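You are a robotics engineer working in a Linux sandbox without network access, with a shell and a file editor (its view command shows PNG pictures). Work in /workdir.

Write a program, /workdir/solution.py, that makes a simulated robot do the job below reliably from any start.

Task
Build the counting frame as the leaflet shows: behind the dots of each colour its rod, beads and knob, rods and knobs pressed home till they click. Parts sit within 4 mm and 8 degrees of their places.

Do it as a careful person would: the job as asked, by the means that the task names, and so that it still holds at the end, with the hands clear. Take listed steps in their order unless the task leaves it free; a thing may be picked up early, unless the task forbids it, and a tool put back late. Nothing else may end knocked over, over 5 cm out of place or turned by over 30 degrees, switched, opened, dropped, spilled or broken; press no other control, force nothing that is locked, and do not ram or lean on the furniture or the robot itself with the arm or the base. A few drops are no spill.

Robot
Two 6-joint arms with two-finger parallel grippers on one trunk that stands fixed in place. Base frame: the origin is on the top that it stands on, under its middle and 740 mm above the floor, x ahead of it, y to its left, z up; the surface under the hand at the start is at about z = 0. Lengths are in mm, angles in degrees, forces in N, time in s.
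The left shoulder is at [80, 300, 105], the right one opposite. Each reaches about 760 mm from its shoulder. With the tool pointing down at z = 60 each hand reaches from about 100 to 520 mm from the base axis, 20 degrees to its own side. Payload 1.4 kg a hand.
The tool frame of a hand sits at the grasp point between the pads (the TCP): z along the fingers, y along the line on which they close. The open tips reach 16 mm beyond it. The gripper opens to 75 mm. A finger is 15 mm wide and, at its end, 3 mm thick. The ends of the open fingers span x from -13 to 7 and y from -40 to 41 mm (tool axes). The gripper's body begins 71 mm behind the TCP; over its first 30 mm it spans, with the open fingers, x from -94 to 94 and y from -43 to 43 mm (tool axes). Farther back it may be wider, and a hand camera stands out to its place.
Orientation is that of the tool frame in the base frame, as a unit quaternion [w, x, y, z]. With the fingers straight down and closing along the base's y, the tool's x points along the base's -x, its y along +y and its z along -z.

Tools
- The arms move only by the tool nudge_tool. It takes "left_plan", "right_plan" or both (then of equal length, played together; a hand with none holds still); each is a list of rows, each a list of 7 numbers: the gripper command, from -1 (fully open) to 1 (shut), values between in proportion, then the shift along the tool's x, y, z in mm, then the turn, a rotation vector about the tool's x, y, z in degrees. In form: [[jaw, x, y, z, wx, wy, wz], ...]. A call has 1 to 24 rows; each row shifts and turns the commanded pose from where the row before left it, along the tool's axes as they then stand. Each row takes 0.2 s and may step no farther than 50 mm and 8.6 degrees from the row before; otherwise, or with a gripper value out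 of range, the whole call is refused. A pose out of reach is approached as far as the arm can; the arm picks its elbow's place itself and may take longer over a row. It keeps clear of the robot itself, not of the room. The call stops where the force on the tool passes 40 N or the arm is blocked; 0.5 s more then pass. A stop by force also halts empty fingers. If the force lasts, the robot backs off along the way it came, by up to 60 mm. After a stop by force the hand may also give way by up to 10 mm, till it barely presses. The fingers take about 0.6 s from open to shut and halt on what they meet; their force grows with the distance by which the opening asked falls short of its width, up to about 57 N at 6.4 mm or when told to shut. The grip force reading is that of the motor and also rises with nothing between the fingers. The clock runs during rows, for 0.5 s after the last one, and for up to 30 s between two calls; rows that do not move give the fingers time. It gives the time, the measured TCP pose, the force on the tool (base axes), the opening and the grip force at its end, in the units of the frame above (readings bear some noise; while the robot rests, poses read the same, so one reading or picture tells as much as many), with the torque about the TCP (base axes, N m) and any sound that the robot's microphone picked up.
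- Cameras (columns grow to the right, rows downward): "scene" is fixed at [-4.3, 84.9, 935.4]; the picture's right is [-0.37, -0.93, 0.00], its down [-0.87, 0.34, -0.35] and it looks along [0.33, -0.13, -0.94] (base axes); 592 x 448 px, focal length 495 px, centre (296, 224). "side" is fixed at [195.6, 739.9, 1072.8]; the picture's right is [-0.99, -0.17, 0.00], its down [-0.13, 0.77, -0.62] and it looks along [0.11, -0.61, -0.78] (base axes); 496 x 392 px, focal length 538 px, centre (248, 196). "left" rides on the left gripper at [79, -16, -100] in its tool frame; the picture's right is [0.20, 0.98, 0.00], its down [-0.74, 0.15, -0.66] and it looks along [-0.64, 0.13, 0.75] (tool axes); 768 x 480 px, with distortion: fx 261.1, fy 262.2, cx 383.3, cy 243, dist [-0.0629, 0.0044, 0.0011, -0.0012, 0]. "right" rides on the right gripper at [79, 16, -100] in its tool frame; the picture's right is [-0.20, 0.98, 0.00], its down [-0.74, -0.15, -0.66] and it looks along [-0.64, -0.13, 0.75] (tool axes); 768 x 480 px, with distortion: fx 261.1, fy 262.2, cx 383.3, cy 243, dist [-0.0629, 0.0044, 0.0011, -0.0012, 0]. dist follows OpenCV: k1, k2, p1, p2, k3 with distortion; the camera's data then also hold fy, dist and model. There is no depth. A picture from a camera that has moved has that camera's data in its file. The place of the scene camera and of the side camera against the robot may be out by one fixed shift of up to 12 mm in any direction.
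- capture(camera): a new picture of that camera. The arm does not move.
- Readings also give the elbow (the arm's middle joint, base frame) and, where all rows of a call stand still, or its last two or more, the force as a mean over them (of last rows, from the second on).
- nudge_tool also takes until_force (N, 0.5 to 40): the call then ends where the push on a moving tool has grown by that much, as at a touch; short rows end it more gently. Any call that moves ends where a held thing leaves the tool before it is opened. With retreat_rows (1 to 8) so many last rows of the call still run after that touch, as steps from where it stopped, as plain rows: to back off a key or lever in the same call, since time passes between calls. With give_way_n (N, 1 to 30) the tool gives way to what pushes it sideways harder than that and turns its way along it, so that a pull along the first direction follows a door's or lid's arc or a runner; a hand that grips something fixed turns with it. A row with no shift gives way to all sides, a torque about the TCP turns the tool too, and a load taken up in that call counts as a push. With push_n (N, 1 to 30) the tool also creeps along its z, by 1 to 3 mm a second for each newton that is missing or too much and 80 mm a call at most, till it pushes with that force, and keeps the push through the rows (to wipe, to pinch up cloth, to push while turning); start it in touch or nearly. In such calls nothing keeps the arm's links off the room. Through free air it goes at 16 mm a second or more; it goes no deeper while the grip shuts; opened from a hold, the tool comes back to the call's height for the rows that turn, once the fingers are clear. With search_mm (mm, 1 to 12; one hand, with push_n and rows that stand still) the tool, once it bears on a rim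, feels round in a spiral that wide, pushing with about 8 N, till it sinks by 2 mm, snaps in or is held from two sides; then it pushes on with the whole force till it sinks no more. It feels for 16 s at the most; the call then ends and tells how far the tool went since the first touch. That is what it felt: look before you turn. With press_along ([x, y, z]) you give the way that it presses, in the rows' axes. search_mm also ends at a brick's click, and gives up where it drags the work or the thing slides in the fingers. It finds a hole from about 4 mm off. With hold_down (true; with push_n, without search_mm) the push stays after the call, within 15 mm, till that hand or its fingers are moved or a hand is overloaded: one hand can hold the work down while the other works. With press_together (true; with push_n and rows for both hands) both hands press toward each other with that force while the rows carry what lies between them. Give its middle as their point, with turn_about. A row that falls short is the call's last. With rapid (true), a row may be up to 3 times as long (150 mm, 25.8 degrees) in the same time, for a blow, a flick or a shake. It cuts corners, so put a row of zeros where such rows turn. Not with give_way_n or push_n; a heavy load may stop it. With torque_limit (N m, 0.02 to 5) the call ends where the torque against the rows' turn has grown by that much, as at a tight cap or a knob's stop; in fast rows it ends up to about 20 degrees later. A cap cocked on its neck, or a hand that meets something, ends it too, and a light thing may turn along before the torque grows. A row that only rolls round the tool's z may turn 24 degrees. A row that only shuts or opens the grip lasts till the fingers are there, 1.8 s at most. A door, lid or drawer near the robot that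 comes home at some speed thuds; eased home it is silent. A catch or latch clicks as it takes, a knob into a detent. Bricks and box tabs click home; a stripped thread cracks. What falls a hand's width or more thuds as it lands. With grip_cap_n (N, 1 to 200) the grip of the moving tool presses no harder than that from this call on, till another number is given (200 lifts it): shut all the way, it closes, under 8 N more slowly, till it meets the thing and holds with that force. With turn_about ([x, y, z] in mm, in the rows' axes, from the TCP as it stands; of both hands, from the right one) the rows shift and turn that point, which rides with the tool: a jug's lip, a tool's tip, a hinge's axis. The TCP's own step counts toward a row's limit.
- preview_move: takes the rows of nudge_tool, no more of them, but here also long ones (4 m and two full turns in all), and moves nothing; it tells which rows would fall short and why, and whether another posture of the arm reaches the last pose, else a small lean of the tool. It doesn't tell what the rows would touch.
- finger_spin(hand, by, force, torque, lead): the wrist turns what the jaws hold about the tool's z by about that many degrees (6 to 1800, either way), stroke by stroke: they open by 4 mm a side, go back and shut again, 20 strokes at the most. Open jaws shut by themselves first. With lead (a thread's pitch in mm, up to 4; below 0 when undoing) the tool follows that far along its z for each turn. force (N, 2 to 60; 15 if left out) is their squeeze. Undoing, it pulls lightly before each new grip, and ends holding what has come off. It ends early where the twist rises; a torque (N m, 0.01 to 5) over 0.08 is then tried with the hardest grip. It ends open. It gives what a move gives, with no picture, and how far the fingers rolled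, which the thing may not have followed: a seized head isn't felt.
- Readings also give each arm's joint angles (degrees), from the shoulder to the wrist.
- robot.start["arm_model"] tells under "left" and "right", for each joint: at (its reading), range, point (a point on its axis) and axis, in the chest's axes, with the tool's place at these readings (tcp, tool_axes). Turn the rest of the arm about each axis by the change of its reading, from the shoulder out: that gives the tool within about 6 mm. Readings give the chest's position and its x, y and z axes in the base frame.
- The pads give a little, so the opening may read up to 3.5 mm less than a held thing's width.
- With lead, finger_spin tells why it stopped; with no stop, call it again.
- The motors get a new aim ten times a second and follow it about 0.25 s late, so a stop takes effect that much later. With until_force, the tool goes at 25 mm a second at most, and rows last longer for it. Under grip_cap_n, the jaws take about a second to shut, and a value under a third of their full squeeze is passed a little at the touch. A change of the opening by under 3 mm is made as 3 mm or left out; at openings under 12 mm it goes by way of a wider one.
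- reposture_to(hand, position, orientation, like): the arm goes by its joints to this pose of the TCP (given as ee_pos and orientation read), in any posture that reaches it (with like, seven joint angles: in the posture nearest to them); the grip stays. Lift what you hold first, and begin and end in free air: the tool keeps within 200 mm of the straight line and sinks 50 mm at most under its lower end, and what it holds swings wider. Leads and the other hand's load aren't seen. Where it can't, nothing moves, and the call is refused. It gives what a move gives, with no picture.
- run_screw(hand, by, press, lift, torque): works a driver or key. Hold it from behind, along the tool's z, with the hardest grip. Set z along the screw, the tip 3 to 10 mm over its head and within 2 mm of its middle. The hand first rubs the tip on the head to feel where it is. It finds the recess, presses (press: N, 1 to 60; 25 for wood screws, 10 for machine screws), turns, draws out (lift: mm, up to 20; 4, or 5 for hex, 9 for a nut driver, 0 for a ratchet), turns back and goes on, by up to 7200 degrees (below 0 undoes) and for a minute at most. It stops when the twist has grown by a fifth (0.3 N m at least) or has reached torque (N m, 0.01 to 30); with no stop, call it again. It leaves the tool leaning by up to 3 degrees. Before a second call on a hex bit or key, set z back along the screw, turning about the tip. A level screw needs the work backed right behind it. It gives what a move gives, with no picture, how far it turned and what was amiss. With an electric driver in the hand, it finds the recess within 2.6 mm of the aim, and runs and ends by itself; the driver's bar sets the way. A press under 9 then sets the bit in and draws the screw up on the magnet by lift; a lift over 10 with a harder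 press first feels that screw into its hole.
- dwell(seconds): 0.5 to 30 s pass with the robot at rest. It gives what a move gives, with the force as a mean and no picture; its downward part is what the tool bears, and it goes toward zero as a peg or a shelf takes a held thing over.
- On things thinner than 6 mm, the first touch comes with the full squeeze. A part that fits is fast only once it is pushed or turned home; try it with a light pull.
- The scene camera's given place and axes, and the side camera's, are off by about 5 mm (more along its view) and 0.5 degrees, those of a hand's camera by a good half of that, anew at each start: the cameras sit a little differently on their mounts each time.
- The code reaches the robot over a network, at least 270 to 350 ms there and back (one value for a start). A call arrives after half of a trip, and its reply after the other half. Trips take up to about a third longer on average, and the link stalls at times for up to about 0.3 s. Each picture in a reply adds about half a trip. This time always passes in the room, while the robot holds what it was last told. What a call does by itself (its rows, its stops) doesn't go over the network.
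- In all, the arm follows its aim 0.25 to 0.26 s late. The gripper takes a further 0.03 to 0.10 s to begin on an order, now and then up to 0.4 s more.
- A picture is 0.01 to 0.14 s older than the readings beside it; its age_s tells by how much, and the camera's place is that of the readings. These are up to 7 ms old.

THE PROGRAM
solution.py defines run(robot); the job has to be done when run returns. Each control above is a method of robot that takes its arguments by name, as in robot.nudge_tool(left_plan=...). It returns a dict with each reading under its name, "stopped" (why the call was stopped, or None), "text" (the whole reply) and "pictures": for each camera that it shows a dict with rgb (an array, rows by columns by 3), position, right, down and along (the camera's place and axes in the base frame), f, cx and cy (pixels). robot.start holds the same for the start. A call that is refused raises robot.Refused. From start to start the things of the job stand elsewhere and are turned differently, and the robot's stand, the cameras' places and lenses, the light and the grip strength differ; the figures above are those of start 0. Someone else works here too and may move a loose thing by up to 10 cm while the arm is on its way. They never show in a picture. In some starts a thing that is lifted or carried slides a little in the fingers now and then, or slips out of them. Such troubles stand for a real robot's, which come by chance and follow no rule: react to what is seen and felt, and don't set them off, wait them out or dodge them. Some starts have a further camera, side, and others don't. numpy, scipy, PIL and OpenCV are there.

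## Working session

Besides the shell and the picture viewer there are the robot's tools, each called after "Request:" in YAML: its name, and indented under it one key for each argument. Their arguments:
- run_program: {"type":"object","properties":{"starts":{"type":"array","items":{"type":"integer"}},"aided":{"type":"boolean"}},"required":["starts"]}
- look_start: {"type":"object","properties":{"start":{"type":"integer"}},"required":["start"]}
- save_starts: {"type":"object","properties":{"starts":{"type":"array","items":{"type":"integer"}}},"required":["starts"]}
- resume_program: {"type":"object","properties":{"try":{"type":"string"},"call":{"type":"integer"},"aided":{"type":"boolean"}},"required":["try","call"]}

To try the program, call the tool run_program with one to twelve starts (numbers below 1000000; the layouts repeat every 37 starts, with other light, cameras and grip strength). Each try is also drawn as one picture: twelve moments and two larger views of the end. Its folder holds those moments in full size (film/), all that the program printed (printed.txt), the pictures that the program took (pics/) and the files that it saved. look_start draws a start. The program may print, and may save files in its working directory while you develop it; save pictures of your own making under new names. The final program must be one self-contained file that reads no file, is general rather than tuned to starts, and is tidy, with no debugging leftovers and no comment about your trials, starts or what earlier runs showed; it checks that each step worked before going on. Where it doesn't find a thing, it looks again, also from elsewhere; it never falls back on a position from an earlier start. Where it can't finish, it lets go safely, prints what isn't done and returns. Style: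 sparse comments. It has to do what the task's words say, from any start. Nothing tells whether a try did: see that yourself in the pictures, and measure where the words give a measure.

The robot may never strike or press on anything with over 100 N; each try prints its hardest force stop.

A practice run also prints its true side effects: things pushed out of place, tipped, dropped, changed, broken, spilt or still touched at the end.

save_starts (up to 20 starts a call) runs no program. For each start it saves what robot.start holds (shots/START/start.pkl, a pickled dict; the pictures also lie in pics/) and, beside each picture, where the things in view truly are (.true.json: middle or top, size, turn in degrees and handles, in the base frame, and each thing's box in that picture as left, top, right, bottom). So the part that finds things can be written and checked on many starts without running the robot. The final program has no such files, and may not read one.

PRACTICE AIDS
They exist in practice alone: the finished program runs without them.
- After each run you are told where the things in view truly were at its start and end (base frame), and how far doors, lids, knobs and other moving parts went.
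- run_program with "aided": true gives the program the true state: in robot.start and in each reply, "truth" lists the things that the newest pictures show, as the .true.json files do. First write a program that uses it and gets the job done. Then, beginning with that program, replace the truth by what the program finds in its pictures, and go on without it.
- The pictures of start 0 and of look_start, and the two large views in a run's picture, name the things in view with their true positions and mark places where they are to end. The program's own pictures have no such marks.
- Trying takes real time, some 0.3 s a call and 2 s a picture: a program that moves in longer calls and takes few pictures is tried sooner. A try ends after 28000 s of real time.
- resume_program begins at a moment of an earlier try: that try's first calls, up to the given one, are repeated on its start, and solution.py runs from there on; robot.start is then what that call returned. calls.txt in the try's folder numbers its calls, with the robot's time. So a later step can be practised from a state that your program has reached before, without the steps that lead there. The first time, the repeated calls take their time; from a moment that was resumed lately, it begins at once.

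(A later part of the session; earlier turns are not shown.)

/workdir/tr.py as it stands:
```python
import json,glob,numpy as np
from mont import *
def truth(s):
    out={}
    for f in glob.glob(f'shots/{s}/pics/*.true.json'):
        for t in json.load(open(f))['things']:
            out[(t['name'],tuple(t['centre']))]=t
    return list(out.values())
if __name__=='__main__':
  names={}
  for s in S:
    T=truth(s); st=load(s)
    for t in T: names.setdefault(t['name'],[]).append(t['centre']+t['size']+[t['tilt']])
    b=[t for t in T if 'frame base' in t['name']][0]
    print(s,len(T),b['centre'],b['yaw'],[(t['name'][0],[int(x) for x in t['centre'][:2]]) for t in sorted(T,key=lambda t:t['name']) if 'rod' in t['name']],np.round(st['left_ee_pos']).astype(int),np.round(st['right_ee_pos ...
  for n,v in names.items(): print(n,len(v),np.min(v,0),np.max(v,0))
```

```bash
cd /workdir && head -c 29000 p6_work.py
```

```text
    # ------------------------------------------------------------ looking closely

    def sight_part(self, arm, part, reach):
        """Bring a loose part's place up to date by the hand's camera."""
        view = arm.look()
        fit = sight_racked(view, part) if part.kind == "rod" else sight_loose(view, part, reach)
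        LOG(view, 'part %s %.2f %.2f' % (part.name, fit.share, fit.shown), (part, fit))  #DBG
        if fit.share < 0.5 or fit.shown < 0.3:
            raise Trouble("the %s is not where it was" % part.name)
        print('  seen', fit.T[:3, 3] - part.place, round(fit.share, 2), round(fit.shown, 2), fit.T[:2, 2] * 57 if part.kind == 'rod' else '')  #DBG
        part.T = fit.T if part.kind == "rod" else pose(fit.T[:3, 3])

    def sight_held(self, arm, view):
        """Bring the held part's place in the hand up to date; it may have slid or swung since it was taken."""
        held, tool = arm.held, arm.tool
        if not arm.gripping:
            raise Trouble("the %s has left the hand" % held.name)
        if held.kind == "rod":
            foot = -inv(arm.taken)[2, 3] * UP
            outline = functools.partial(rod_outline, held.colour, foot=foot, high=-foot[2] - 18)
            T, G = tool @ arm.taken @ pose(-foot), lattice((16, 1), (16, 0.7))
            guesses = T @ pose(G[:, :1] * UP) @ pose([0, 0, 0], turn(1, G[:, 1]))
            view = view.whole()
            tip, peg = (view.match(lambda eye: outline(eye)[end], guesses, 3) for end in (slice(2, 4), slice(4, None)))
            start = guesses[np.argmax(6 * tip + peg - 0.3 * norm(G, axis=1))]
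            fit = view.fit(outline, T, [0.4, 0.6, 2.5, 0.7, 6, 0.01], start, (3, 2, 2), 1)
        else:
            foot, outline = np.zeros(3), functools.partial(held_outline, held, arm.width)
            start = view.best_of(outline, tool @ held.T @ pose(lattice((8, 1), (0, 1), (8, 1))))
            fit = view.fit(outline, tool @ arm.taken, [3, 0.7, 3, 0.01, 0.01, 0.01], start, (4, 3, 2), 0.15)
        if fit.share > 0.3:
            held.T = inv(tool) @ fit.T @ pose(foot)
        LOG(view, 'held %s %.2f %.2f' % (held.name, fit.share, fit.shown), (held, fit), taken=arm.taken)  #DBG

    def sight_board(self, view, reach):
        view = view.without(self.room.built())
        fit = view.search(self.board_outline, self.site, [4, 4, 3, 0.6, 0.6, 1.5], view.swung(self.site, reach, 0.6), 3)
        if fit.found > 30 and fit.share > 0.55:
            self.set_board(fit.T)
            return True
        print('  board lost', fit.found, fit.seen)  #DBG
        return False

    def sight_entry(self, arm, step, E, reach=2, touching=False):
        """The entry E anew, seen in the same picture as the held part. Its x is the way that the camera looks."""
        view = arm.look()
        if touching:
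            LOG(view, 'touch ' + step.name)  #DBG
        else:
            self.sight_held(arm, view)
        view = view.without([arm.load])
        seen = self.sight_board(view, reach)
        top = self.site @ pose(entry(step))
        LOGS[-1]['more'].update(site=self.site, top0=top, E=E)  #DBG
        if step.kind != "rod":
            def outline(eye):
                shaft = tube_outline(step.colour, eye, np.zeros(3), ROD_RADIUS, -40, -PEG_LENGTH, [])
                return peg_outline(step.colour, eye) + (shaft if step.kind == "bead" else [])

            start = view.best_of(outline, around(top, 6, 1), 2.5)
            peg = view.fit(outline, top, [1.5, 1.5, 1, 0.3, 0.3, 0.01], start, (3, 2, 2), 0.5)
            print('  peg', peg.T[:3, 3] - top[:3, 3], peg.found, peg.seen)  #DBG
            if peg.found >= 10 and peg.share > 0.55:
                top, seen = peg.T, True
        LOGS[-1]['more'].update(top=top)  #DBG
        if not seen and not touching:
            raise Trouble("the board is not where it was")
        return pose(top[:3, 3], align(E[:3, 2], self.site[:3, 2]) @ E[:3, :3])

    def is_seated(self, view, step):
        self.sight_board(view, 3)
        eye, part = view.T[:3, 3], step.at(self.site @ step.T)
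        before = [p for p in self.room.built() if p.colour != step.colour and norm((p.place - eye)[:2]) < norm((part.place - eye)[:2])]
        LOG(view, 'seat %s %.2f' % (step.name, view.without(before).painted(part)), (part, part))  #DBG
        print('  painted', step.name, round(float(view.without(before).painted(part)), 2))  #DBG
        return view.without(before).painted(part) > 0.7

    def unseated(self, arm, steps):
        """Those of these parts that do not show on their seats, from here or from other sides."""
        middle = apply(self.room.board, np.mean([step.place for step in steps], 0))
        for tries in range(4):
            if tries:
                postures = self.room.lookouts(arm, [middle], (150, 330), 0.3, True)
                if not len(postures):
                    break
                self.room.travel(arm, postures[0])
            view = arm.look()
            steps = [step for step in steps if not self.is_seated(view, step)]
            if not steps:
                break
        return steps

    # ------------------------------------------------------------ handling

    def approach(self, arm, goal, standoffs, skip):
        """Travel to the first easy one of these standoffs (back, up) from a pose."""
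        runs = np.array([[backed(goal, back * s, up * (0.6 + 0.4 * s)) for s in (0.3, 0.65, 1)] for back, up in standoffs])
        burdens = self.room.burden(arm, runs, arm.opening if arm.held is None else arm.width, arm.held, skip)
        if np.isinf(burdens).all():
            raise Trouble("no room to approach")
        self.room.travel(arm, arm.kin.inverse(runs[np.argmin(burdens + 3 * np.arange(len(runs))), -1]))

    def reach_for(self, grasp):
        """Bring the open fingers round a loose part, by sight."""
        arm, part = grasp.arm, grasp.part

        def goal():
            return grasp_of(part, grasp.R, grasp.rise)

        arm.opening = OPENING[part.kind]
        self.approach(arm, goal(), [(65, 30), (45, 25)] if part.kind == "rod" else [(25, 70), (10, 50)], [part])
        self.sight_part(arm, part, 16)
        arm.glide(backed(goal(), 28, 8) if part.kind == "rod" else backed(goal(), 4, 28), 10)
        self.sight_part(arm, part, 4)
        if self.room.clearance(arm, arm.kin.inverse(goal()[None]), arm.opening, None, [part], True)[0] < -3:
            raise Trouble("no room for the fingers at the %s" % part.name)
        arm.glide(goal(), free=False)
        for last in (False, False, False, False, True):
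            if part.kind != "rod":
                self.sight_part(arm, part, 2)
            miss = apply(inv(arm.tool), goal()[:3, 3])
            print('  miss', miss)  #DBG
            if norm(miss / LEEWAY[part.kind]) < (2 if last else 1):
                return
            if last or norm(miss) > 12:
                arm.glide(shifted(arm.tool, 25 * UP))
                raise Trouble("something keeps the fingers from the %s" % part.name)
            arm.inch(np.zeros(3), [goal()[:3, 3]], True)

    def pick(self, grasp):
        arm, part = grasp.arm, grasp.part
        self.use(arm)
        self.failed.append(grasp)
        self.reach_for(grasp)
        before = inv(arm.tool) @ part.T
        axis = unit(before[:3, 2] * [1, 0, 1])
        origin = apply(before, grip_height(part) * UP) * [1, 0, 1] - grip_height(part) * axis
        for cap in SQUEEZES[part.kind]:
            arm.grip(0, 8, grip_cap_n=cap)
            if arm.width < 2 * part.radius - 3.6:
                break
        say(arm, 'shut %s' % before[:3, 3])  #DBG
        arm.held = part.at(pose(origin, np.c_[np.cross([0, 1, 0], axis), [0, 1, 0], axis]))
        arm.taken = arm.held.T
        if not arm.gripping:
            self.let_go(arm)
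            raise Trouble("the fingers missed the %s" % part.name)
        self.room.loose.remove(part)
        arm.glide(shifted(arm.tool, 32 * part.T[:3, 2]), 5)
        self.sight_held(arm, arm.look())
        self.failed.pop()
        print('  held', arm.held.place - origin, angle(axis, arm.held.T[:3, 2]))  #DBG

    def let_go(self, arm):
        kind, arm.held = arm.held.kind, None
        arm.grip(RELEASE[kind])

    def set_down(self, arm, spots):
        """Stand the held part on the easiest of these spots."""
        poses = np.array([pose(spot.place, turn(2, YAWS)) for spot in spots]).reshape(-1, 4, 4) @ inv(arm.held.T)
        burdens = self.room.burden(arm, np.stack([backed(poses, 10, 50), poses], 1), RELEASE[arm.held.kind], arm.held)
        if np.isinf(burdens).all():
            raise Trouble("no free spot for the %s" % arm.held.name)
        goal = poses[burdens.argmin()]
        self.approach(arm, goal, [(10, 50)], [])
        arm.glide(shifted(goal, -UP), 4, False)
        self.let_go(arm)
        self.room.loose.append(spots[burdens.argmin() // len(YAWS)])
        arm.glide(backed(goal, 10, 50))

    def hover(self, arm, step, E, offset):
        """Bring the held part to this offset from its entry E, which is sighted anew and returned."""
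        for rise in (6, 0, 0, 0):
            arm.glide(arm.carrying(E @ pose(offset + rise * UP, turn(1, LEAN[step.kind]))))
            E = self.sight_entry(arm, step, E)
            miss = apply(inv(E), arm.load.tip) - offset - rise * UP
            print('  hover', miss)  #DBG
            if not rise and norm(miss * [1, 1, 0.5]) < 2.2:
                break
        if norm(miss) > 6:
            raise Trouble("the %s cannot be held still over its place" % step.name)
        return E

    def thread(self, arm, step, E, depth):
        E = self.hover(arm, step, E, 6 * UP)
        for heights in ((4, -9), (-12,)):
            arm.inch(arm.held.tip, apply(E, np.outer(heights, UP)))
            miss = apply(inv(self.sight_entry(arm, step, E, 3)), arm.load.tip)
            print('  thread', miss)  #DBG
            if miss[2] < -5 or norm(miss[:2]) > 5.5:
                break
        if miss[2] > -5 or norm(miss[:2]) > 5.5:
            raise Trouble("the %s does not go on its rod" % step.name)
        with contextlib.suppress(Trouble):
            arm.glide(arm.carrying(E @ pose(-depth * UP)), 3, False)
        say(arm, '  down %s' % (apply(inv(E), arm.load.tip) + depth * UP))  #DBG
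        LOG(arm.look(), 'down')  #DBG

    def caught(self, arm, E, level):
        """Whether the held part has sunk into its opening. A rod that has may have swung in the fingers."""
        held, miss = arm.held, apply(inv(E), arm.load.tip)
        if held.kind == "knob":
            return arm.clicked or miss[2] < level - 6 and norm(miss[:2]) < 7
        swung = pose([0, 0, 0], turn(1, np.degrees((miss[0] - np.clip(miss[0], -3.5, 3.5)) / norm(held.tip)))) @ held.T
        if arm.clicked or (inv(E) @ arm.tool @ swung)[2, 3] < level - 5 and abs(miss[1]) < 5:
            held.T = swung
            return True
        return False

    def slide_in(self, arm, step, E):
        """Touch down leaning, short of the opening, slide on till the edge drops in, and straighten up.

        Returns the entry as the part has found it."""
        def missed(reach):
            entry_now = self.sight_entry(arm, step, E, reach, True)
            return entry_now, apply(inv(entry_now), arm.load.tip)

        bias, give = np.zeros(3), arm.give()
        for sweep in SWEEP * (1 if step.kind == "rod" else 0.5):
            start = bias + sweep + [-3.5, 0, 0]
            E = self.hover(arm, step, E, start + 6 * UP)
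            arm.inch(arm.held.tip, apply(E, [start + 3 * UP, start - 2.5 * UP]))
            if apply(inv(E), arm.load.tip)[2] > 0.5:
                print('  high', apply(inv(E), arm.load.tip)[2], give)  #DBG
                arm.inch(arm.held.tip, apply(E, [start - (1 + 1.5 * give) * UP]))
            E, miss = missed(2)
            # One picture tells least along the line of sight; the height of a touch makes up for that.
            sight = E[:3, :3].T @ (arm.load.tip - apply(arm.tool, arm.lens()[:3, 3]))
            if miss[2] > bias[2]:
                bias = sight * miss[2] / sight[2]
            miss -= bias + sweep
            print('  touch', miss, 'level', bias[2], 'F', arm.reply[arm.side + '_force'])  #DBG
            if miss[0] < 3 and abs(miss[1]) < 3.2:
                stops = np.array([[0, 0, -0.5], [0, 0, -0.7], [0, 0, -1.2]]) * give
                stops[1:, :2] = [[max(miss[0], -1), 0], [7, 0]] - miss[:2]
                arm.inch(arm.held.tip, arm.load.tip + stops @ E[:3, :3].T)
                print('  slid', missed(2)[1] - bias, 'F', arm.reply[arm.side + '_force'])  #DBG
                arm.glide(arm.carrying(pose(arm.load.tip + E[:3, 0] - (4 + 1.5 * give) * UP, E[:3, :3])), 2, False)
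                E, miss = missed(3)
                print('  END', step.kind, miss, 'F', arm.reply[arm.side + '_force'], end=' ')  #DBG
                if self.caught(arm, E, np.clip(bias[2], 0, 2.5)):
                    print('IN')  #DBG
                    return pose(arm.load.tip, E[:3, :3]) @ pose((max(bias[2], 0) - miss[2]) * UP)
                print('--')  #DBG
                bias = sight * miss[2] / sight[2]
                miss -= bias
            bias *= min(1, 6 / max(norm(bias), 1))
            arm.glide(shifted(arm.tool, (7 - miss[2]) * UP), 3)
        raise Trouble("the %s does not find its way in" % step.name)

    def press(self, arm, seat):
        """Raise the push step by step, swaying a little against jamming, till the part clicks."""
        def aims(swings):
            return arm.as_read(arm.kin.inverse(arm.carrying(seat @ pose([0, 0, 0], rotation(swings)))))

        arm.glide(arm.carrying(seat), 2, False)
        push = arm.lead_for(arm.joints, -seat[:3, 2], arm.held.tip)
        for force, sway in ((8, 0), (14, 0), (20, 0), (20, 1.2), (26, 1), (26, 2), (33, 1), (33, 2)):
            if not arm.clicked:
                s = np.linspace(0, 1, 24 if sway else 8)[:, None]
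                path = aims(sway * np.sin(np.pi * s) * np.c_[np.cos(15 * s), np.sin(15 * s), 0 * s]) + force * push
                with contextlib.suppress(Trouble):
                    arm.send(path + (arm.aim - path[0]) * (1 - ramp(s, -0.1, 0.6)))
                say(arm, '  press %d %.1f' % (force, sway))  #DBG
        arm.send(np.linspace(arm.aim, aims(np.zeros(3)), 8))

    def press_home(self, arm, step, E, depth):
        for extra in (0, 4, 8):
            with contextlib.suppress(Trouble):
                self.press(arm, E @ pose(-(depth + extra) * UP))
            if arm.clicked:
                print('  home', apply(inv(E), arm.load.tip) + depth * UP)  #DBG
                return
            miss = apply(inv(self.sight_entry(arm, step, E, 3, True)), arm.load.tip)
            if not arm.gripping or miss[2] > -4 or norm(miss[:2]) > 9:
                raise Trouble("the %s is not in its place" % step.name)
        raise Trouble("the %s does not click" % step.name)

    def fit(self, arm, step):
        burden, yaw, depth = self.placing(arm, arm.held, step)
        if np.isinf(burden):
            raise Trouble("no room to fit the %s" % step.name)
        column = [part for part in self.room.fitted if part.colour == step.colour]
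        E = pose(apply(self.room.board, entry(step)), turn(2, yaw))
        self.approach(arm, arm.carrying(E @ pose([0, 0, 0], turn(1, LEAN[step.kind]))),
                      [(55, 30), (30, 26), (0, 24), (0, 16)], column)
        E, arm.clicked = self.sight_entry(arm, step, E, 5), False
        print('  fit burden %.0f yaw %.0f' % (burden, yaw), arm.joints)  #DBG
        try:
            if step.kind == "bead":
                self.thread(arm, step, E, depth)
            else:
                self.press_home(arm, step, self.slide_in(arm, step, E), depth)
        except Trouble:
            if arm.gripping and not arm.clicked:
                arm.glide(shifted(arm.tool, max(E[2, 3] + 14 - arm.load.tip[2], 1) * UP), 3)
            if not arm.clicked and (arm.gripping or step.kind != "bead"):
                raise
        self.let_go(arm)
        self.room.fitted.append(step)
        if step.kind == "bead" and self.unseated(arm, [step]):
            self.room.fitted.pop()
            raise Trouble("the %s is not on its rod" % step.name)

    # ------------------------------------------------------------ the whole job

    def do(self, step):
        for _ in range(3):
            if step in self.room.fitted:
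                return
            for arm in self.arms:
                if arm.held:
                    return self.fit(arm, step)
            grasp = self.choose(step)
            print('==', step.name, grasp.arm.side, 'burden %.0f tilt %.0f' % (grasp.burden, angle(grasp.R[:, 2], -UP)), 'via %s %s' % (grasp.via.place, grasp.rise) if grasp.via else '', CALLS[-1][0], grasp.part.place)  #DBG
            self.pick(grasp)
            if grasp.via:
                self.set_down(grasp.arm, [grasp.via])
        raise Trouble("the %s cannot be brought to the board" % step.name)

    def empty_hands(self, kinds):
        for arm in self.arms:
            if arm.held and not arm.gripping:
                self.let_go(arm)
            elif arm.held and arm.held.kind in kinds:
                self.set_down(arm, self.room.spots(arm.held))
            elif not arm.held and arm.opening == 0:
                arm.grip(min(arm.width + 12, 75))

    def recover(self, step):
        """Put down what may sit badly in the hand, and find everything anew."""
        self.empty_hands(("bead", "knob"))
        self.find_board()
        if not any(arm.held for arm in self.arms):
            arm = self.arms[int(self.room.board[1, 3] < 0)]
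            if step.kind == "bead" and step not in self.room.fitted and not self.unseated(arm, [step]):
                self.room.fitted.append(step)
            self.survey()

    def insist(self, action, remedy):
        """Do something; after a trouble, apply the remedy and try again."""
        for tries in range(TRIES):
            try:
                if tries:
                    remedy()
                return action()
            except Trouble as trouble:
                print("TROUBLE", trouble, CALLS[-1][0], len(LOGS))  #DBG
                if tries == TRIES - 1:
                    raise
                print("Trying again:", trouble)

    def find_site(self):
        self.room.right = spot_wall(self.find_board(), self.room.board)
        self.calibrate(False)

    def build(self):
        self.insist(self.fold_arms, lambda: None)
        self.insist(self.find_site, lambda: None)
        self.insist(self.survey, self.find_board)
        self.insist(lambda: self.calibrate(True), self.find_board)
        for step in self.steps:
            self.insist(lambda: self.do(step), lambda: self.recover(step))

    def finish(self):
        """Leave the hands empty and clear, and tell what isn't done."""
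        for _ in range(2):
            with contextlib.suppress(Trouble):
                self.empty_hands(Part.RADIUS)
        for arm in self.arms:
            with contextlib.suppress(Trouble):
                self.park(arm)
        missing = [step.name for step in self.steps if step not in self.room.fitted]
        print("Not done: " + ", ".join(missing) if missing else "The counting frame is built.")


def run(robot):
    job = Job(robot)
    try:
        job.build()
    except Trouble as trouble:
        print("Giving up:", trouble)
    except Exception:  #DBG
        import traceback; show(traceback.format_exc()[-900:])  #DBG
    pickle.dump(LOGS, open('log.pkl', 'wb'))  #DBG
    pickle.dump(CALLS, open('calls.pkl', 'wb'))  #DBG
    job.finish()
```

```bash
cd /workdir && cat p3_arm.py p4_room.py xd.py
```

```text
# ---------------------------------------------------------------- the arms

class Trouble(Exception):
    """A step did not work."""


class Arm:
    """One arm. Its methods take true poses and joints; the error model turns them into the motors' own."""
    PARK = np.array([0.0, -28, 74, 60, 0, 0])
    # Degrees by which friction holds each joint back: unloaded, and more for each N m.
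    FRICTION = np.array([[0.23, 0.12, 0.1, 0.26, 0.33, 0.4], [0, 0.08, 0.08, 0.27, 1.0, 0]])
    STIFFNESS = np.array([80.0, 80, 80, 10, 10, 10])
    BACKLASH = np.array([0.12, 0, 0, 0, 0, 0])
    # Joint offsets (degrees), sag (degrees per N m), and the camera's turn about and shift against the TCP.
    USUAL = np.r_[np.zeros(6), 0, 0.1, 0.3, 0.4, 0.65, 0, np.zeros(6)]
    DOUBT = np.r_[[3.0] * 6, 1e-3, 0.08, 0.15, 0.3, 0.4, 1e-3, [0.35] * 3, [0.6] * 3]

    def __init__(self, robot, side):
        start = robot.start
        self.robot, self.side = robot, side
        self.kin = Kinematics(start["arm_model"][side], np.array(start["chest position"], float))
        self.errors, self.stickiness = self.USUAL.copy(), np.ones(6)
        self.opening, self.held, self.taken, self.clicked = 75.0, None, None, False
        self.read, self.play = 0.0, np.zeros(6)
        self.take_readings(start)
        self.aim = self.read.copy()
        self.mount = inv(self.kin.forward(self.read)) @ View(start["pictures"][side]).T

    def take_readings(self, reply):
        quaternion = np.roll(reply[self.side + "_orientation"], -1)
        read = self.kin.inverse(pose(reply[self.side + "_ee_pos"], Rotation.from_quat(quaternion).as_matrix()))
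        if np.isnan(read).any():
            read = np.delete(reply[self.side + "_joint angles"], 2) - [0, 0, 0, 0, 90, 0]
        self.read, self.play = read, np.clip(self.play + self.read - read, -self.BACKLASH, self.BACKLASH)
        self.width, self.reply = reply[self.side + "_grip_width"], reply
        self.listen(reply)
        CALLS.append((reply['time_s'], self.side, self.opening, self.width, reply[self.side + '_grasp_force'], reply[self.side + '_force'], reply[self.side + '_ee_pos'], extra(reply), read, reply[self.side + '_moment'], getattr(self, 'sent', None)))  #DBG
        if extra(reply) and 'pictures' in reply and reply is not self.robot.start: print('   !!', reply['time_s'], extra(reply))  #DBG

    def listen(self, reply):
        self.clicked |= any("heard" in line and "snap" in line for line in reply.get("text", "").splitlines())

    def bend(self, q, errors=None):
        errors = self.errors if errors is None else errors
        return errors[:6] + errors[6:12] * self.kin.loads(q)

    def lens(self, errors=None):
        """The camera in the tool's frame."""
        errors = self.errors if errors is None else errors
        return pose(errors[15:], rotation(errors[12:15])) @ self.mount

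    @property
    def joints(self):
        return self.read + self.play + self.bend(self.read)

    @property
    def tool(self):
        return self.kin.forward(self.joints)

    @property
    def load(self):
        """The held part, in the base frame."""
        return self.held.at(self.tool @ self.held.T)

    @property
    def gripping(self):
        return self.opening == 0 and 0.65 < self.width / (2 * self.held.radius) < 1.15

    def carrying(self, T):
        """The tool pose that puts the held part's lower end at this pose."""
        return T @ pose(self.held.below * UP) @ inv(self.held.T)

    def friction(self, q):
        return self.stickiness * (self.FRICTION[0] + self.FRICTION[1] * abs(self.kin.loads(q)))

    def as_read(self, q):
        return q - self.bend(q - self.bend(q))

    def room(self, q):
        return self.kin.room(q - self.errors[:6])

    def link_balls(self, q):
        """Middles and radii of the balls that cover the arm above its hand."""
        _, P, wrist = self.kin.chain(q)
        shoulder, elbow, pitch, centre = np.moveaxis(P[..., None, :], -3, 0)
        s = np.linspace(0.1, 1, 7)[:, None]
        middles = [shoulder + s * (elbow - shoulder), elbow + s * (pitch - elbow),
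                   centre + np.array([[0], [35], [68]]) * wrist[..., None, :, 0]]
        return np.concatenate(middles, -2), np.array([40.0] * 6 + [55, 58] + [48] * 6 + [40] * 3)

    def balls(self, q):
        hand = np.vstack([string([-45, 0, -80], [-45, 0, -170], 70, 50), [[0, 0, -20, 55], [95, 0, -112, 45]]])
        return np.vstack([np.column_stack(self.link_balls(q)), moved(self.kin.forward(q), hand), self.column()])

    def column(self):
        return string(self.kin.foot, self.kin.foot + 105 * UP, 55, 50)

    def column_gaps(self, read, hand):
        """The robot keeps a hand off its own column by its readings, and with a wide margin."""
        column = inv(self.kin.forward(read)) @ np.c_[self.column()[:, :3], np.ones(len(self.column()))].T
        gaps = cdist(column[:, :3].transpose(0, 2, 1).reshape(-1, 3), hand[:, :3]).reshape(len(read), -1, len(hand))
        return gaps.min(1) - np.where(hand[:, 0] < 20, 73, 52)

    def hand(self, opening):
        return hand_balls(round(opening), tuple(self.mount[:3, 3]))

    def send(self, aims, **options):
        """Play these joint aims, one a row."""
        if not (self.kin.room(aims) > -9).all():
            raise Trouble("the %s arm cannot reach there" % self.side)
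        jaw = float(np.clip(1 - self.opening / 37.5, -1, 1))
        aims = np.vstack([np.linspace(self.aim, aims[0], 2 + int(abs(aims[0] - self.aim).max() / 3))[1:-1], aims])
        for i in range(0, len(aims), 24):
            T = self.kin.forward(np.vstack([self.aim, aims[i:i + 24]]))
            steps = inv(T[:-1]) @ T[1:]
            rows = np.c_[np.full(len(steps), jaw), steps[:, :3, 3], rotvec(steps[:, :3, :3])]
            self.sent = aims[i:i + 24][-1].copy()  #DBG
            try:
                self.take_readings(self.robot.nudge_tool(**{self.side + "_plan": rows.tolist()}, **options))
            except self.robot.Refused as refusal:
                self.reset_aim()
                raise Trouble("a move was refused: %s" % refusal)
            self.aim = aims[i:i + 24][-1].copy()
            if self.reply["stopped"]:
                self.aim = self.read.copy()
                raise Trouble("the %s arm was stopped: %s" % (self.side, self.reply["stopped"]))
            if "out of reach" in self.reply["text"]:
                self.reset_aim()
                raise Trouble("the %s arm fell short" % self.side)

    def reset_aim(self):
        self.aim = self.read.copy()
        with contextlib.suppress(self.robot.Refused):
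            self.take_readings(self.robot.reposture_to(
                hand=self.side, position=list(self.reply[self.side + "_ee_pos"]),
                orientation=list(self.reply[self.side + "_orientation"]),
                like=list(self.reply[self.side + "_joint angles"])))

    def rows_along(self, path, speed):
        """Joints row by row, eased at both ends."""
        path = np.vstack([self.joints, path])
        if np.isnan(path).any():
            raise Trouble("the %s arm cannot reach there" % self.side)
        T = self.kin.forward(path)
        turned = norm(rotvec(T[:-1, :3, :3].transpose(0, 2, 1) @ T[1:, :3, :3]), axis=1)
        lengths = np.max([norm(np.diff(T[:, :3, 3], axis=0), axis=1), 5.5 * turned,
                          5.5 * abs(np.diff(path, axis=0)).max(1)], 0)
        way = np.r_[0, np.cumsum(lengths + 1e-6)]
        steps = [min(1.5, speed)]
        while 2 * sum(steps) < way[-1]:
            steps.append(min(steps[-1] * 1.5 + 1, speed))
        marks = np.cumsum(steps + steps[::-1]) * way[-1] / (2 * sum(steps))
        return np.stack([np.interp(marks, way, joint) for joint in path.T], 1)

    def led(self, rows):
        """Aims for these rows, each joint led by as much as friction and backlash hold it back, and its last way."""
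        rows, rest, aims = self.as_read(rows), self.read + self.play, []
        lags = self.friction(rows) + self.BACKLASH
        lead, way = np.clip(self.aim - rest, -lags[0], lags[0]), np.zeros(6)
        for q, following, lag in zip(rows, np.vstack([rows[1:], rows[-1]]), lags):
            going = abs(following - rest) > 0.06
            way = np.where(going, np.sign(following - rest), way)
            lead = np.where(going, way * lag, lead)
            rest = np.where(going, q, rest)
            aims.append(rest + lead)
        return np.array(aims), way

    def follow(self, path, speed=30, free=True):
        """Go along a joint path. free: it ends in free air."""
        aims, way = self.led(self.rows_along(path, speed))
        self.send(aims)
        if free:
            self.reckon(way)

    def reckon(self, way):
        """In free air a joint trails its aim by its friction alone, which corrects the reckoning of both."""
        friction = self.friction(self.read)
        surplus = (self.aim - self.read - way * friction) * abs(way)
        lag = self.aim - self.read - surplus + 0.3 * np.clip(surplus, -1, 1)
        self.aim = self.read + np.clip(lag, -1.3 * friction - 0.05, 1.3 * friction + 0.05)
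        self.stickiness = np.clip(self.stickiness + 0.15 * way * np.clip(surplus, -1, 1), 0.65, 1.5)

    def glide(self, goal, speed=6, free=True):
        """Go the straight way to a pose."""
        here = self.tool
        shift, spin = goal[:3, 3] - here[:3, 3], rotvec(goal[:3, :3] @ here[:3, :3].T)
        s = np.linspace(0, 1, 2 + int(max(norm(shift) / 8, norm(spin) / 3)))[1:, None]
        self.follow(self.kin.inverse(pose(here[:3, 3] + s * shift, rotation(s * spin) @ here[:3, :3])), speed, free)

    def inch(self, point, stops, free=False):
        """Take this point of the tool through these places by the three stiff joints alone, which is more exact."""
        q, here, rows = self.joints, apply(self.tool, point), []
        for stop in stops:
            rows += list(np.linspace(here, stop, 2 + int(norm(stop - here) / 1.5))[1:]) + [stop]
            here = stop
        rows, path = np.array(rows), np.tile(q, (len(rows), 1))
        for _ in range(3):
            path[:, :3] += (rows - (self.kin.forward(path) @ np.r_[point, 1])[:, :3]) @ inv(self.kin.jacobian(q, point)[:3])
        aims, way = self.led(path)
        self.send(np.c_[aims[:, :3], np.tile(self.aim[3:], (len(path), 1))])
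        if free:
            self.reckon(way * [1, 1, 1, 0, 0, 0])

    def lead_for(self, q, force, point):
        """Degrees by which the aim must lead each joint for the tool to push with this force at this point."""
        return self.kin.jacobian(q, point) @ force * 0.0573 * (57.3 / self.STIFFNESS + self.errors[6:12])

    def give(self):
        """Millimetres by which the aim must sink for each newton of downward push."""
        return self.lead_for(self.joints, UP, np.zeros(3)) @ self.kin.jacobian(self.joints, np.zeros(3))[:, 2]

    def grip(self, opening, rows=5, **options):
        self.opening = opening
        with contextlib.suppress(Trouble):
            return self.send(np.tile(self.aim, (rows, 1)), **options)
        self.send(np.tile(self.aim, (rows, 1)), **options)

    def look(self):
        reply = self.robot.capture(camera=self.side)
        self.listen(reply)
        if 'heard' in reply.get('text', ''): print('   !! capture', extra(reply))  #DBG
        view = View(reply["pictures"][self.side])
        view.T = self.tool @ self.lens()
        view.note = dict(tool=self.tool, width=self.width, side=self.side, arm=self)  #DBG
        return view.hide([apply(self.tool, P) for P in hand_hulls(self.width)], 3)

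    def find_fingers(self, views):
        """Correct the camera's place on the hand by where the open fingers show."""
        view = View(dict(self.robot.start["pictures"][self.side], rgb=np.mean([v.rgb for v in views], 0)))
        view.T = self.mount
        outline = functools.partial(finger_outline, self.width)
        start = view.best_of(outline, pose(lattice((12, 1.2), (12, 1.2), (8, 4))), 3)
        fit = view.fit(outline, np.eye(4), [3, 3, 4, 0.02, 0.02, 0.02], start, (5, 3, 2, 2))
        if fit.share > 0.4:
            self.mount = inv(fit.X)


def fit_errors(arms, groups):
    """Fit the arms' error models to sightings (arm, joints read, fit), grouped by where the board stood."""
    shots = [(k, *shot) for k, group in enumerate(groups) for shot in group]
    guesses = [on_table(group[0][2].T) for group in groups]
    roots = [np.linalg.cholesky(inv(0.1 * inv(fit.information + 1e-3 * np.eye(6)) + np.diag([0.5] * 3 + [0.015] * 3))).T
             for *_, fit in shots]
    split = 18 * len(arms)

    def unpack(x):
        return ({arm: Arm.USUAL + Arm.DOUBT * e for arm, e in zip(arms, x[:split].reshape(-1, 18))},
                [guess @ flat(*b * [30, 30, 6]) for guess, b in zip(guesses, x[split:].reshape(-1, 3))])

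    def misfit(x):
        (errors, boards), out = unpack(x), [x]
        for (k, arm, q, fit), root in zip(shots, roots):
            camera = arm.kin.forward(q + arm.bend(q, errors[arm])) @ arm.lens(errors[arm])
            out.append(root @ twist(inv(camera @ fit.X) @ boards[k]))
        return np.concatenate(out)

    x = least_squares(misfit, np.zeros(split + 3 * len(groups)), max_nfev=4).x
    x = least_squares(misfit, x, loss="cauchy", f_scale=2.5, max_nfev=6).x
    errors, boards = unpack(x)
    for arm in arms:
        arm.errors = errors[arm]
    return boards[-1]


# ---------------------------------------------------------------- the room

class Room:
    """What stands where, and ways for an arm between it all."""
    POLE = string([0, 0, 20], [-60, 0, 700], 50, 60)
    PACE = np.array([7.0, 7, 6, 4, 3.5, 2])

    def __init__(self, arms):
        self.arms, self.board = arms, None
        self.loose, self.fitted, self.trays, self.rack = [], [], [], np.zeros((0, 4))
        self.floor, self.back, self.left, self.right = 195.0, 450.0, 900.0, -430.0
        self.random = np.random.default_rng(0)

    def built(self, colour=None):
        """The parts that sit on the board, in the base frame."""
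        return [part.at(self.board @ part.T) for part in self.fitted if colour in (None, part.colour)]

    def spots(self, part, besides=None):
        """The part at each free spot in the trays."""
        taken = np.vstack([self.rack[:, :2], [[0, 0]]] + [p.place[:2] for p in self.loose if p is not besides])
        places = [p for tray in self.trays for p in apply(tray, lattice((105, 35), (45, 45), (0, 1)))]
        return [part.at(pose(p + (TRAY_FLOOR + part.below) * UP)) for p in places if norm(taken - p[:2], axis=1).min() > 58]

    def clearance(self, arm, q, opening, held=None, skip=(), low=False):
        """Least gap round the arm at each posture. low: the fingertips and the held part may go down to the work."""
        if len(q) > 100:
            return np.concatenate([self.clearance(arm, q[i:i + 100], opening, held, skip, low) for i in range(0, len(q), 100)])
        hand = arm.hand(opening)
        tips, bare = hand[:, 2] > -16, len(hand)
        if held is not None:
            hand = np.vstack([hand, held.balls()])
            tips = np.r_[tips, np.ones(len(hand) - len(tips), bool)]
        T, (links, radii), n = arm.kin.forward(q), arm.link_balls(q), len(hand)
        P = np.concatenate([hand[:, :3] @ T[:, :3, :3].transpose(0, 2, 1) + T[:, None, :3, 3], links], 1)
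        x, y, z = np.moveaxis(P, -1, 0)

        def gap_to(balls, points):
            gaps = cdist(points.reshape(-1, 3), balls[:, :3]) - balls[:, 3]
            return gaps.min(1, initial=999).reshape(points.shape[:2])

        others = [other.balls(Arm.PARK if low else other.joints) + [0, 0, 0, 10] for other in self.arms if other is not arm]
        parts = [part.balls() for part in self.loose if part not in skip]
        parts += [moved(self.board, part.balls()) for part in self.fitted if part not in skip]
        gap = np.min([gap_to(np.vstack([self.POLE] + others + parts), P), y - self.right,
                      np.maximum((self.back - x) * 0.85 + z * 0.53, np.minimum(z - 270, self.back + 150 - x))], 0)
        near = [gap[:, :n], arm.column_gaps(q - arm.errors[:6], hand), np.maximum(self.left - y, z - 90)[:, :n],
                norm(P[:, :n, None] - links[:, None, 1:7:2], axis=3).min(2) - 45]
        for tray in self.trays:
            rim = abs(box_gap(abs(apply(inv(tray), P[:, :n])[..., :2]) - TRAY_HALF + 14) - 14 + TRAY_WALL / 2) - TRAY_WALL / 2
            near.append(np.where(np.arange(n) < bare, box_gap(np.stack([rim, z[:, :n] - TRAY_TOP], -1)), 99))
        gap[:, :n] = np.min(near, 0)
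        beneath = np.minimum(z[:, :n] - self.floor, gap_to(self.rack, P[:, :n]))
        if self.board is not None:
            beneath = np.minimum(beneath, box_gap(abs(apply(inv(self.board), P[:, :n])) - [*BASE_HALF, BASE_TOP]))
        gap[:, :n] = np.minimum(gap[:, :n], np.where(tips & low, 99, beneath))
        return (gap - np.r_[hand[:, 3], radii]).min(1)

    def leg(self, a, b):
        return np.linspace(a, b, 2 + int(norm((b - a) * self.PACE) / 7))

    def waypoints(self, arm, ends):
        points = []
        for q in ends:
            T = arm.kin.forward(q)
            ways = unit(np.array([UP, -T[:3, 2], T[:3, 0] - T[:3, 2], T[:3, 0] * [1, 1, 0]]))
            points += list(arm.kin.inverse(shifted(T, np.vstack([ways * 45, ways * 95]))))
            points += [q - [0, lift, 0, 0, 0, 0] for lift in (8, 18, 35)]
        mix = self.random.uniform(-0.1, 1.1, (60, 1)).clip(0, 1)
        spread = self.random.uniform([-12, -50, -20, -15, -10, -10], [12, 0, 25, 15, 10, 10], (60, 6))
        points = np.array(points + [Arm.PARK] + list(ends[0] + mix * (ends[1] - ends[0]) + spread))
        return points[arm.room(points) > 2]

    def route(self, arm, goal, opening):
        """The cheapest way to a posture, as legs (joints, least gap); nearness to things costs much."""
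        def gaps(q):
            return self.clearance(arm, q, opening, arm.held)

        ends = np.array([arm.joints, goal])
        least = min(4, gaps(ends).min() - 1.5)
        nodes = self.waypoints(arm, ends)
        nodes = np.vstack([ends, nodes[gaps(nodes) > max(least, 4)]])
        cost = cdist(nodes * self.PACE, nodes * self.PACE) + 50
        tight = np.full(cost.shape, np.nan)
        for count in itertools.count():
            # Legs are checked only when a way would use them; unchecked ones grow dearer, so the search ends.
            total, before = dijkstra(cost * np.where(np.isnan(tight), 1.03 ** count, 1), indices=0, return_predecessors=True)
            if np.isinf(total[1]) or count > 400:
                raise Trouble("no free way for the %s arm" % arm.side)
            way = [1]
            while way[0]:
                way.insert(0, before[way[0]])
            legs = list(zip(way, way[1:]))
            fresh = [leg for leg in legs if np.isnan(tight[leg])]
            if not fresh:
                return [(nodes[j], tight[i, j]) for i, j in legs]
            for i, j in fresh:
                gap = gaps(self.leg(nodes[i], nodes[j]))
                tight[i, j] = tight[j, i] = gap.min()
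                cost[i, j] += 0.3 * (np.maximum(24 - gap, 0) ** 2).sum() if gap.min() > least else np.inf
                cost[j, i] = cost[i, j]

    def travel(self, arm, goal):
        opening = arm.width if arm.held else max(arm.opening, arm.width)
        for q, gap in self.route(arm, goal, opening):
            arm.follow(self.leg(arm.joints, q)[1:], np.clip(1.5 * gap, 10, 32))

    def burden(self, arm, poses, opening, held=None, skip=(), push=0):
        """How awkward each run of tool poses (runs by rows) is, with a push at its end; inf where it cannot be done."""
        q = arm.kin.inverse(poses)
        room, out = arm.room(q).min(1), np.full(len(q), np.inf)
        pushed = q[:, -1] + arm.lead_for(q[:, -1], -push * UP, np.zeros(3))
        room = np.minimum(room, arm.room(pushed) + 5)
        able = room > 2.5
        if able.any():
            gap = self.clearance(arm, q[able].reshape(-1, 6), opening, held, skip, True).reshape(able.sum(), -1).min(1)
            cramped = (arm.hand(0)[:, 3] - arm.column_gaps(arm.as_read(pushed[able]), arm.hand(0))).max(1)
            out[able] = (np.maximum(20 - gap, 0) ** 2 / 10 + np.maximum(13 - room[able], 0) ** 2 / 12 + np.maximum(cramped, 0)
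                         + (abs(q[able, -1, 4:]) @ [0.04, 0.01]) + np.where(gap > 1, 0, np.inf))
        return out

    def lookouts(self, arm, points, reach, steep, level=False):
        """Free postures from which the hand's camera has these points well in view. level: as at work."""
        middle = np.mean(points, 0)
        q = self.random.uniform([-30, -35, 40, 35, -55, -100], [30, 60, 130, 80, 55, 100], (40000, 6))
        q[:, 0] += heading(middle - arm.kin.foot)
        T = arm.kin.forward(q)
        cameras = T @ arm.lens()
        sights = (np.array(points)[:, None] - cameras[:, :3, 3])
        x, y, z = np.einsum("nji,pnj->ipn", cameras[:, :3, :3], sights)
        distance = norm(sights.mean(0), axis=1)
        good = (((abs(x) < 1.1 * z) & (y > -0.8 * z) & (y < 0.15 * z)).all(0) & (-sights.mean(0)[:, 2] > steep * distance)
                & (distance > reach[0]) & (distance < reach[1]) & (T[:, 2, 3] > self.floor + 30) & (arm.room(q) > 8))
        q = q[good & (abs(T[:, 2, 1]) < (0.2 if level else 0.7))][:200]
        return q[self.clearance(arm, q, 75, arm.held) > 20] if len(q) else q

    def varied(self, postures, count, besides=()):
        """Some of these postures, as unlike one another as may be."""
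        chosen = list(besides) or list(postures[:1])
        while len(chosen) < min(count, len(postures)) + len(besides):
            chosen.append(postures[cdist(postures * self.PACE, np.array(chosen) * self.PACE).min(1).argmax()])
        return chosen[len(besides):]
import pickle  #DBG
np.set_printoptions(precision=1, suppress=True, linewidth=200)  #DBG
LOGS, CALLS = [], []  #DBG
def LOG(view, tag, what=None, **more):  #DBG
    LOGS.append(dict(tag=tag, time=CALLS[-1][0], png=cv2.imencode('.png', view.raw[..., ::-1])[1].tobytes(), T=view.T, focal=view.focal, middle=view.middle, dist=view.dist, truth=Spy.truth, held=getattr(view, 'note', None) and view.note['arm'].held and view.note['arm'].held.T, tool=getattr(view, 'note', {}).get('tool'), width=getattr(view, 'note', {}).get('width'), more=more, what=what and (what[0].kind, what[0].colour, what[1].T)))  #DBG
def extra(r):  #DBG
    return [l for l in r.get('text', '').split('\n') if l and not l.startswith(('stops so far', 'head pan', 'left_', 'right_', 'chest', 'time_s', 'left joints', 'right joints'))]  #DBG
def say(a, tag):  #DBG
    r = a.reply  #DBG
    print(tag, 'p', a.tool[:3, 3], 'F', r[a.side + '_force'], 'w', a.width, 'g', r[a.side + '_grasp_force'])  #DBG
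OUT = open('debug.txt', 'a') if __name__ not in ('solution', '__main__', 'dbg') else None  #DBG
show = print  #DBG
def print(*a, **k):  #DBG
    show(*a, **k, file=OUT, flush=True)  #DBG
    if OUT and str(a[0]).startswith(('TROUBLE', 'Not done')): show(*[str(x)[:110] for x in a])  #DBG
class Spy:  #DBG
    truth = None  #DBG
    def __init__(self, robot): self.r = robot  #DBG
    def __getattr__(self, k): return getattr(self.r, k)  #DBG
    def capture(self, **k):  #DBG
        r = self.r.capture(**k); Spy.truth = r.get('truth'); return r  #DBG
```

```bash
cd /workdir && cat t42.py dbg.py t6.py t25.py ed.py; ls runs | tail -3; ls runs/* -d | tail -1 | xargs ls
```

```text
from dbg import *
import t6
from tr import truth,load
L=log(35,25);e=L[11];print(e['tag'],twist(e['held']),twist(e['more']['taken']))
J=t6.mock(25);st=J.steps[0];arm=J.arms[1]
print(J.room.back,J.room.right,J.room.left)
for T in (e['held'],e['more']['taken']): show(J.placing(arm,st.at(T),st))
for tilt in TILTS[4:]: show(tilt,J.placing(arm,st.at(inv(grasp_of(st.at(np.eye(4)),attitude(0,tilt)))),st))
exec(''.join(open(f).read() for f in ('p1_geom.py','xd.py','p2_vision.py','p3_arm.py','p4_room.py','p5_job.py','p6_work.py')))
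from mont import load,S
from ana import grid
import glob,pickle
def log(run,s='*'):
    L=pickle.load(open(glob.glob(f'runs/{run:03d}_start{s}/log.pkl')[0],'rb'))
    return L
def bgr(e): return cv2.imdecode(np.frombuffer(e['png'],np.uint8),1)
def view(e):
    T=e['T'];return View(dict(rgb=bgr(e)[...,::-1],f=e['focal'][0],fy=e['focal'][1],cx=e['middle'][0]+.5,cy=e['middle'][1]+.5,dist=e['dist'],right=T[:3,0],down=T[:3,1],along=T[:3,2],position=T[:3,3]))
def crop(e,box,k): return cv2.resize(np.ascontiguousarray(bgr(e)[box[1]:box[3],box[0]:box[2]]),None,fx=k,fy=k,interpolation=cv2.INTER_CUBIC if k>1 else cv2.INTER_AREA)
def draw(v,im,outline,T,col=(255,0,255),k=1,o=(0,0)):
    for kind,P,N in outline(apply(inv(T),v.T[:3,3])):
        if len(P):
          for u in (v.project(apply(T,P))-o+.5)*k-.5: cv2.circle(im,tuple(np.rint(u*8).astype(int).tolist()),8,col,-1,cv2.LINE_AA,3)
def sheet(L,box=None,k=.55,n=3,name='v/a.png'):
    ims=[]
    for e in L:
        im=crop(e,box,k) if box else cv2.resize(bgr(e),(int(768*k),int(480*k)),interpolation=cv2.INTER_AREA)
        cv2.putText(im,e['tag'],(4,16),0,.5,(255,0,255),2);ims.append(im)
    cv2.imwrite(name,grid(ims,n))
import json,os
def pics(run,s,cam=None):
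    fs=sorted([f for f in glob.glob(f'runs/{run:03d}_start{s}/pics/*.json') if '/000_' not in f and 'true' not in f],key=lambda f:int(os.path.basename(f).split('_')[0]))
    return [f for f in fs if cam is None or any(c in os.path.basename(f) for c in cam)]
def pic(f):
    j=json.load(open(f));j['rgb']=cv2.imread(f[:-4]+'png')[...,::-1];return j
class Mock:
    def __init__(s,n): s.start=pickle.load(open(f'shots/{n}/start.pkl','rb'))
def replay(arm,f,mount0):
    """view with the arm set to the readings of picture file f"""
    j=pic(f);v=View(j);arm.read=arm.kin.inverse(v.T@inv(mount0));arm.aim=arm.read.copy();arm.play=np.zeros(6)
    v.T=arm.kin.forward(arm.read+arm.bend(arm.read))@arm.lens()
    return v.hide([apply(v.T@inv(arm.lens()),P) for P in hand_hulls(arm.width)],3)
from dbg import *
from tr import truth,load,S
import sys,time
def mock(s):
    class R: start=load(s)
    J=Job(R);T=truth(s);b=[t for t in T if 'frame base' in t['name']][0];room=J.room;room.back=0
    J.set_board(flat(*b['centre'][:2],b['yaw']));c={t['name']:np.array(t['centre']) for t in T}
    if not('yellow rod' in c and 'green rod' in c or 'yellow rod' in c and 'red rod' in c): return None
    y=c['yellow rod'];d=(c['red rod']-y)/2 if 'red rod' in c else (c['green rod']-y)/3;d[2]=0
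    L=[Part('rod',k,pose([*(y+d*i)[:2],9])) for i,k in enumerate(('yellow','blue','red','green'))]
    L+=[Part('bead',t['name'].split()[0],pose(t['centre'])) for t in T if 'bead' in t['name']]
    u=unit(d);w=np.cross(u,UP)
    for k,(i,j) in dict(yellow=(32,70),green=(32,137),blue=(112,70),red=(112,137)).items(): L.append(Part('knob',k,pose([*(y+u*i+w*j)[:2],19.6])))
    v=View(R.start['pictures']['scene']);f=spot_board(v)
    if f: v.T=shifted(v.T,room.board[:3,3]-f.T[:3,3])
    room.right=spot_wall(v,room.board)
    if room.right<-790: room.right=0
    import io
    with contextlib.redirect_stdout(io.StringIO()): J.take_stock([(1,p) for p in L])
    fits=[spot_tray([v],np.mean([p.place for p in room.loose if (p.place[1]-room.board[1,3])*side>0],0)) for side in (1,-1)]
    room.trays=[on_table(f.T) for f in fits if f]
    for a in J.arms: a.read=Arm.PARK.copy()
    return J
if __name__=='__main__':
  for s in list(S)[int(sys.argv[1])::2]:
    J=mock(s)
    if not J: continue
    out=[];t0=time.time()
    for st in J.steps:
        try:
            o=J.choose(st);p=o.part
            if o.burden>22: out.append('%s%s:%s%d(%d)%s'%(st.colour[0],st.kind[0],o.arm.side[0],round(angle(o.R[:,2],-UP)),o.burden,('via%d'%o.rise) if o.via else ''))
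        except Trouble as e:
            out.append(st.colour[0]+st.kind[0]+':NONE');p=[p for p in J.room.loose if p.name==st.name][0]
        J.room.loose.remove(p);J.room.fitted.append(st)
    print(s,len(J.room.trays),'%ds'%(time.time()-t0),*out)
import sys
run=int(sys.argv[1])
for s in sys.argv[2:]:
    print('---',s)
    for b in open(f'runs/{run:03d}_start{s}/debug.txt').read().split('\n== ')[1:]:
        if 'TROUBLE' in b:
            L=[' '.join(l.split())[:110] for l in b.split('\n') if not l.startswith(('  peg','stock','  board')) and 'head pan' not in l]
            print(' ; '.join(L[:26]))
def sub(f, a, b, n=1):
    s=open(f).read()
    assert s.count(a)>=1, (f,a)
    assert n==0 or s.count(a)==n, (f,a,s.count(a))
    open(f,'w').write(s.replace(a,b))
def between(f, a, b, new):
    s=open(f).read()
    i=s.index(a); j=s.index(b,i+1) if b else len(s)
    open(f,'w').write(s[:i]+new+s[j:])
035_start31
035_start32
035_start33
calls.pkl
calls.txt
debug.txt
film
film.png
log.pkl
pics
printed.txt
solution.py
```

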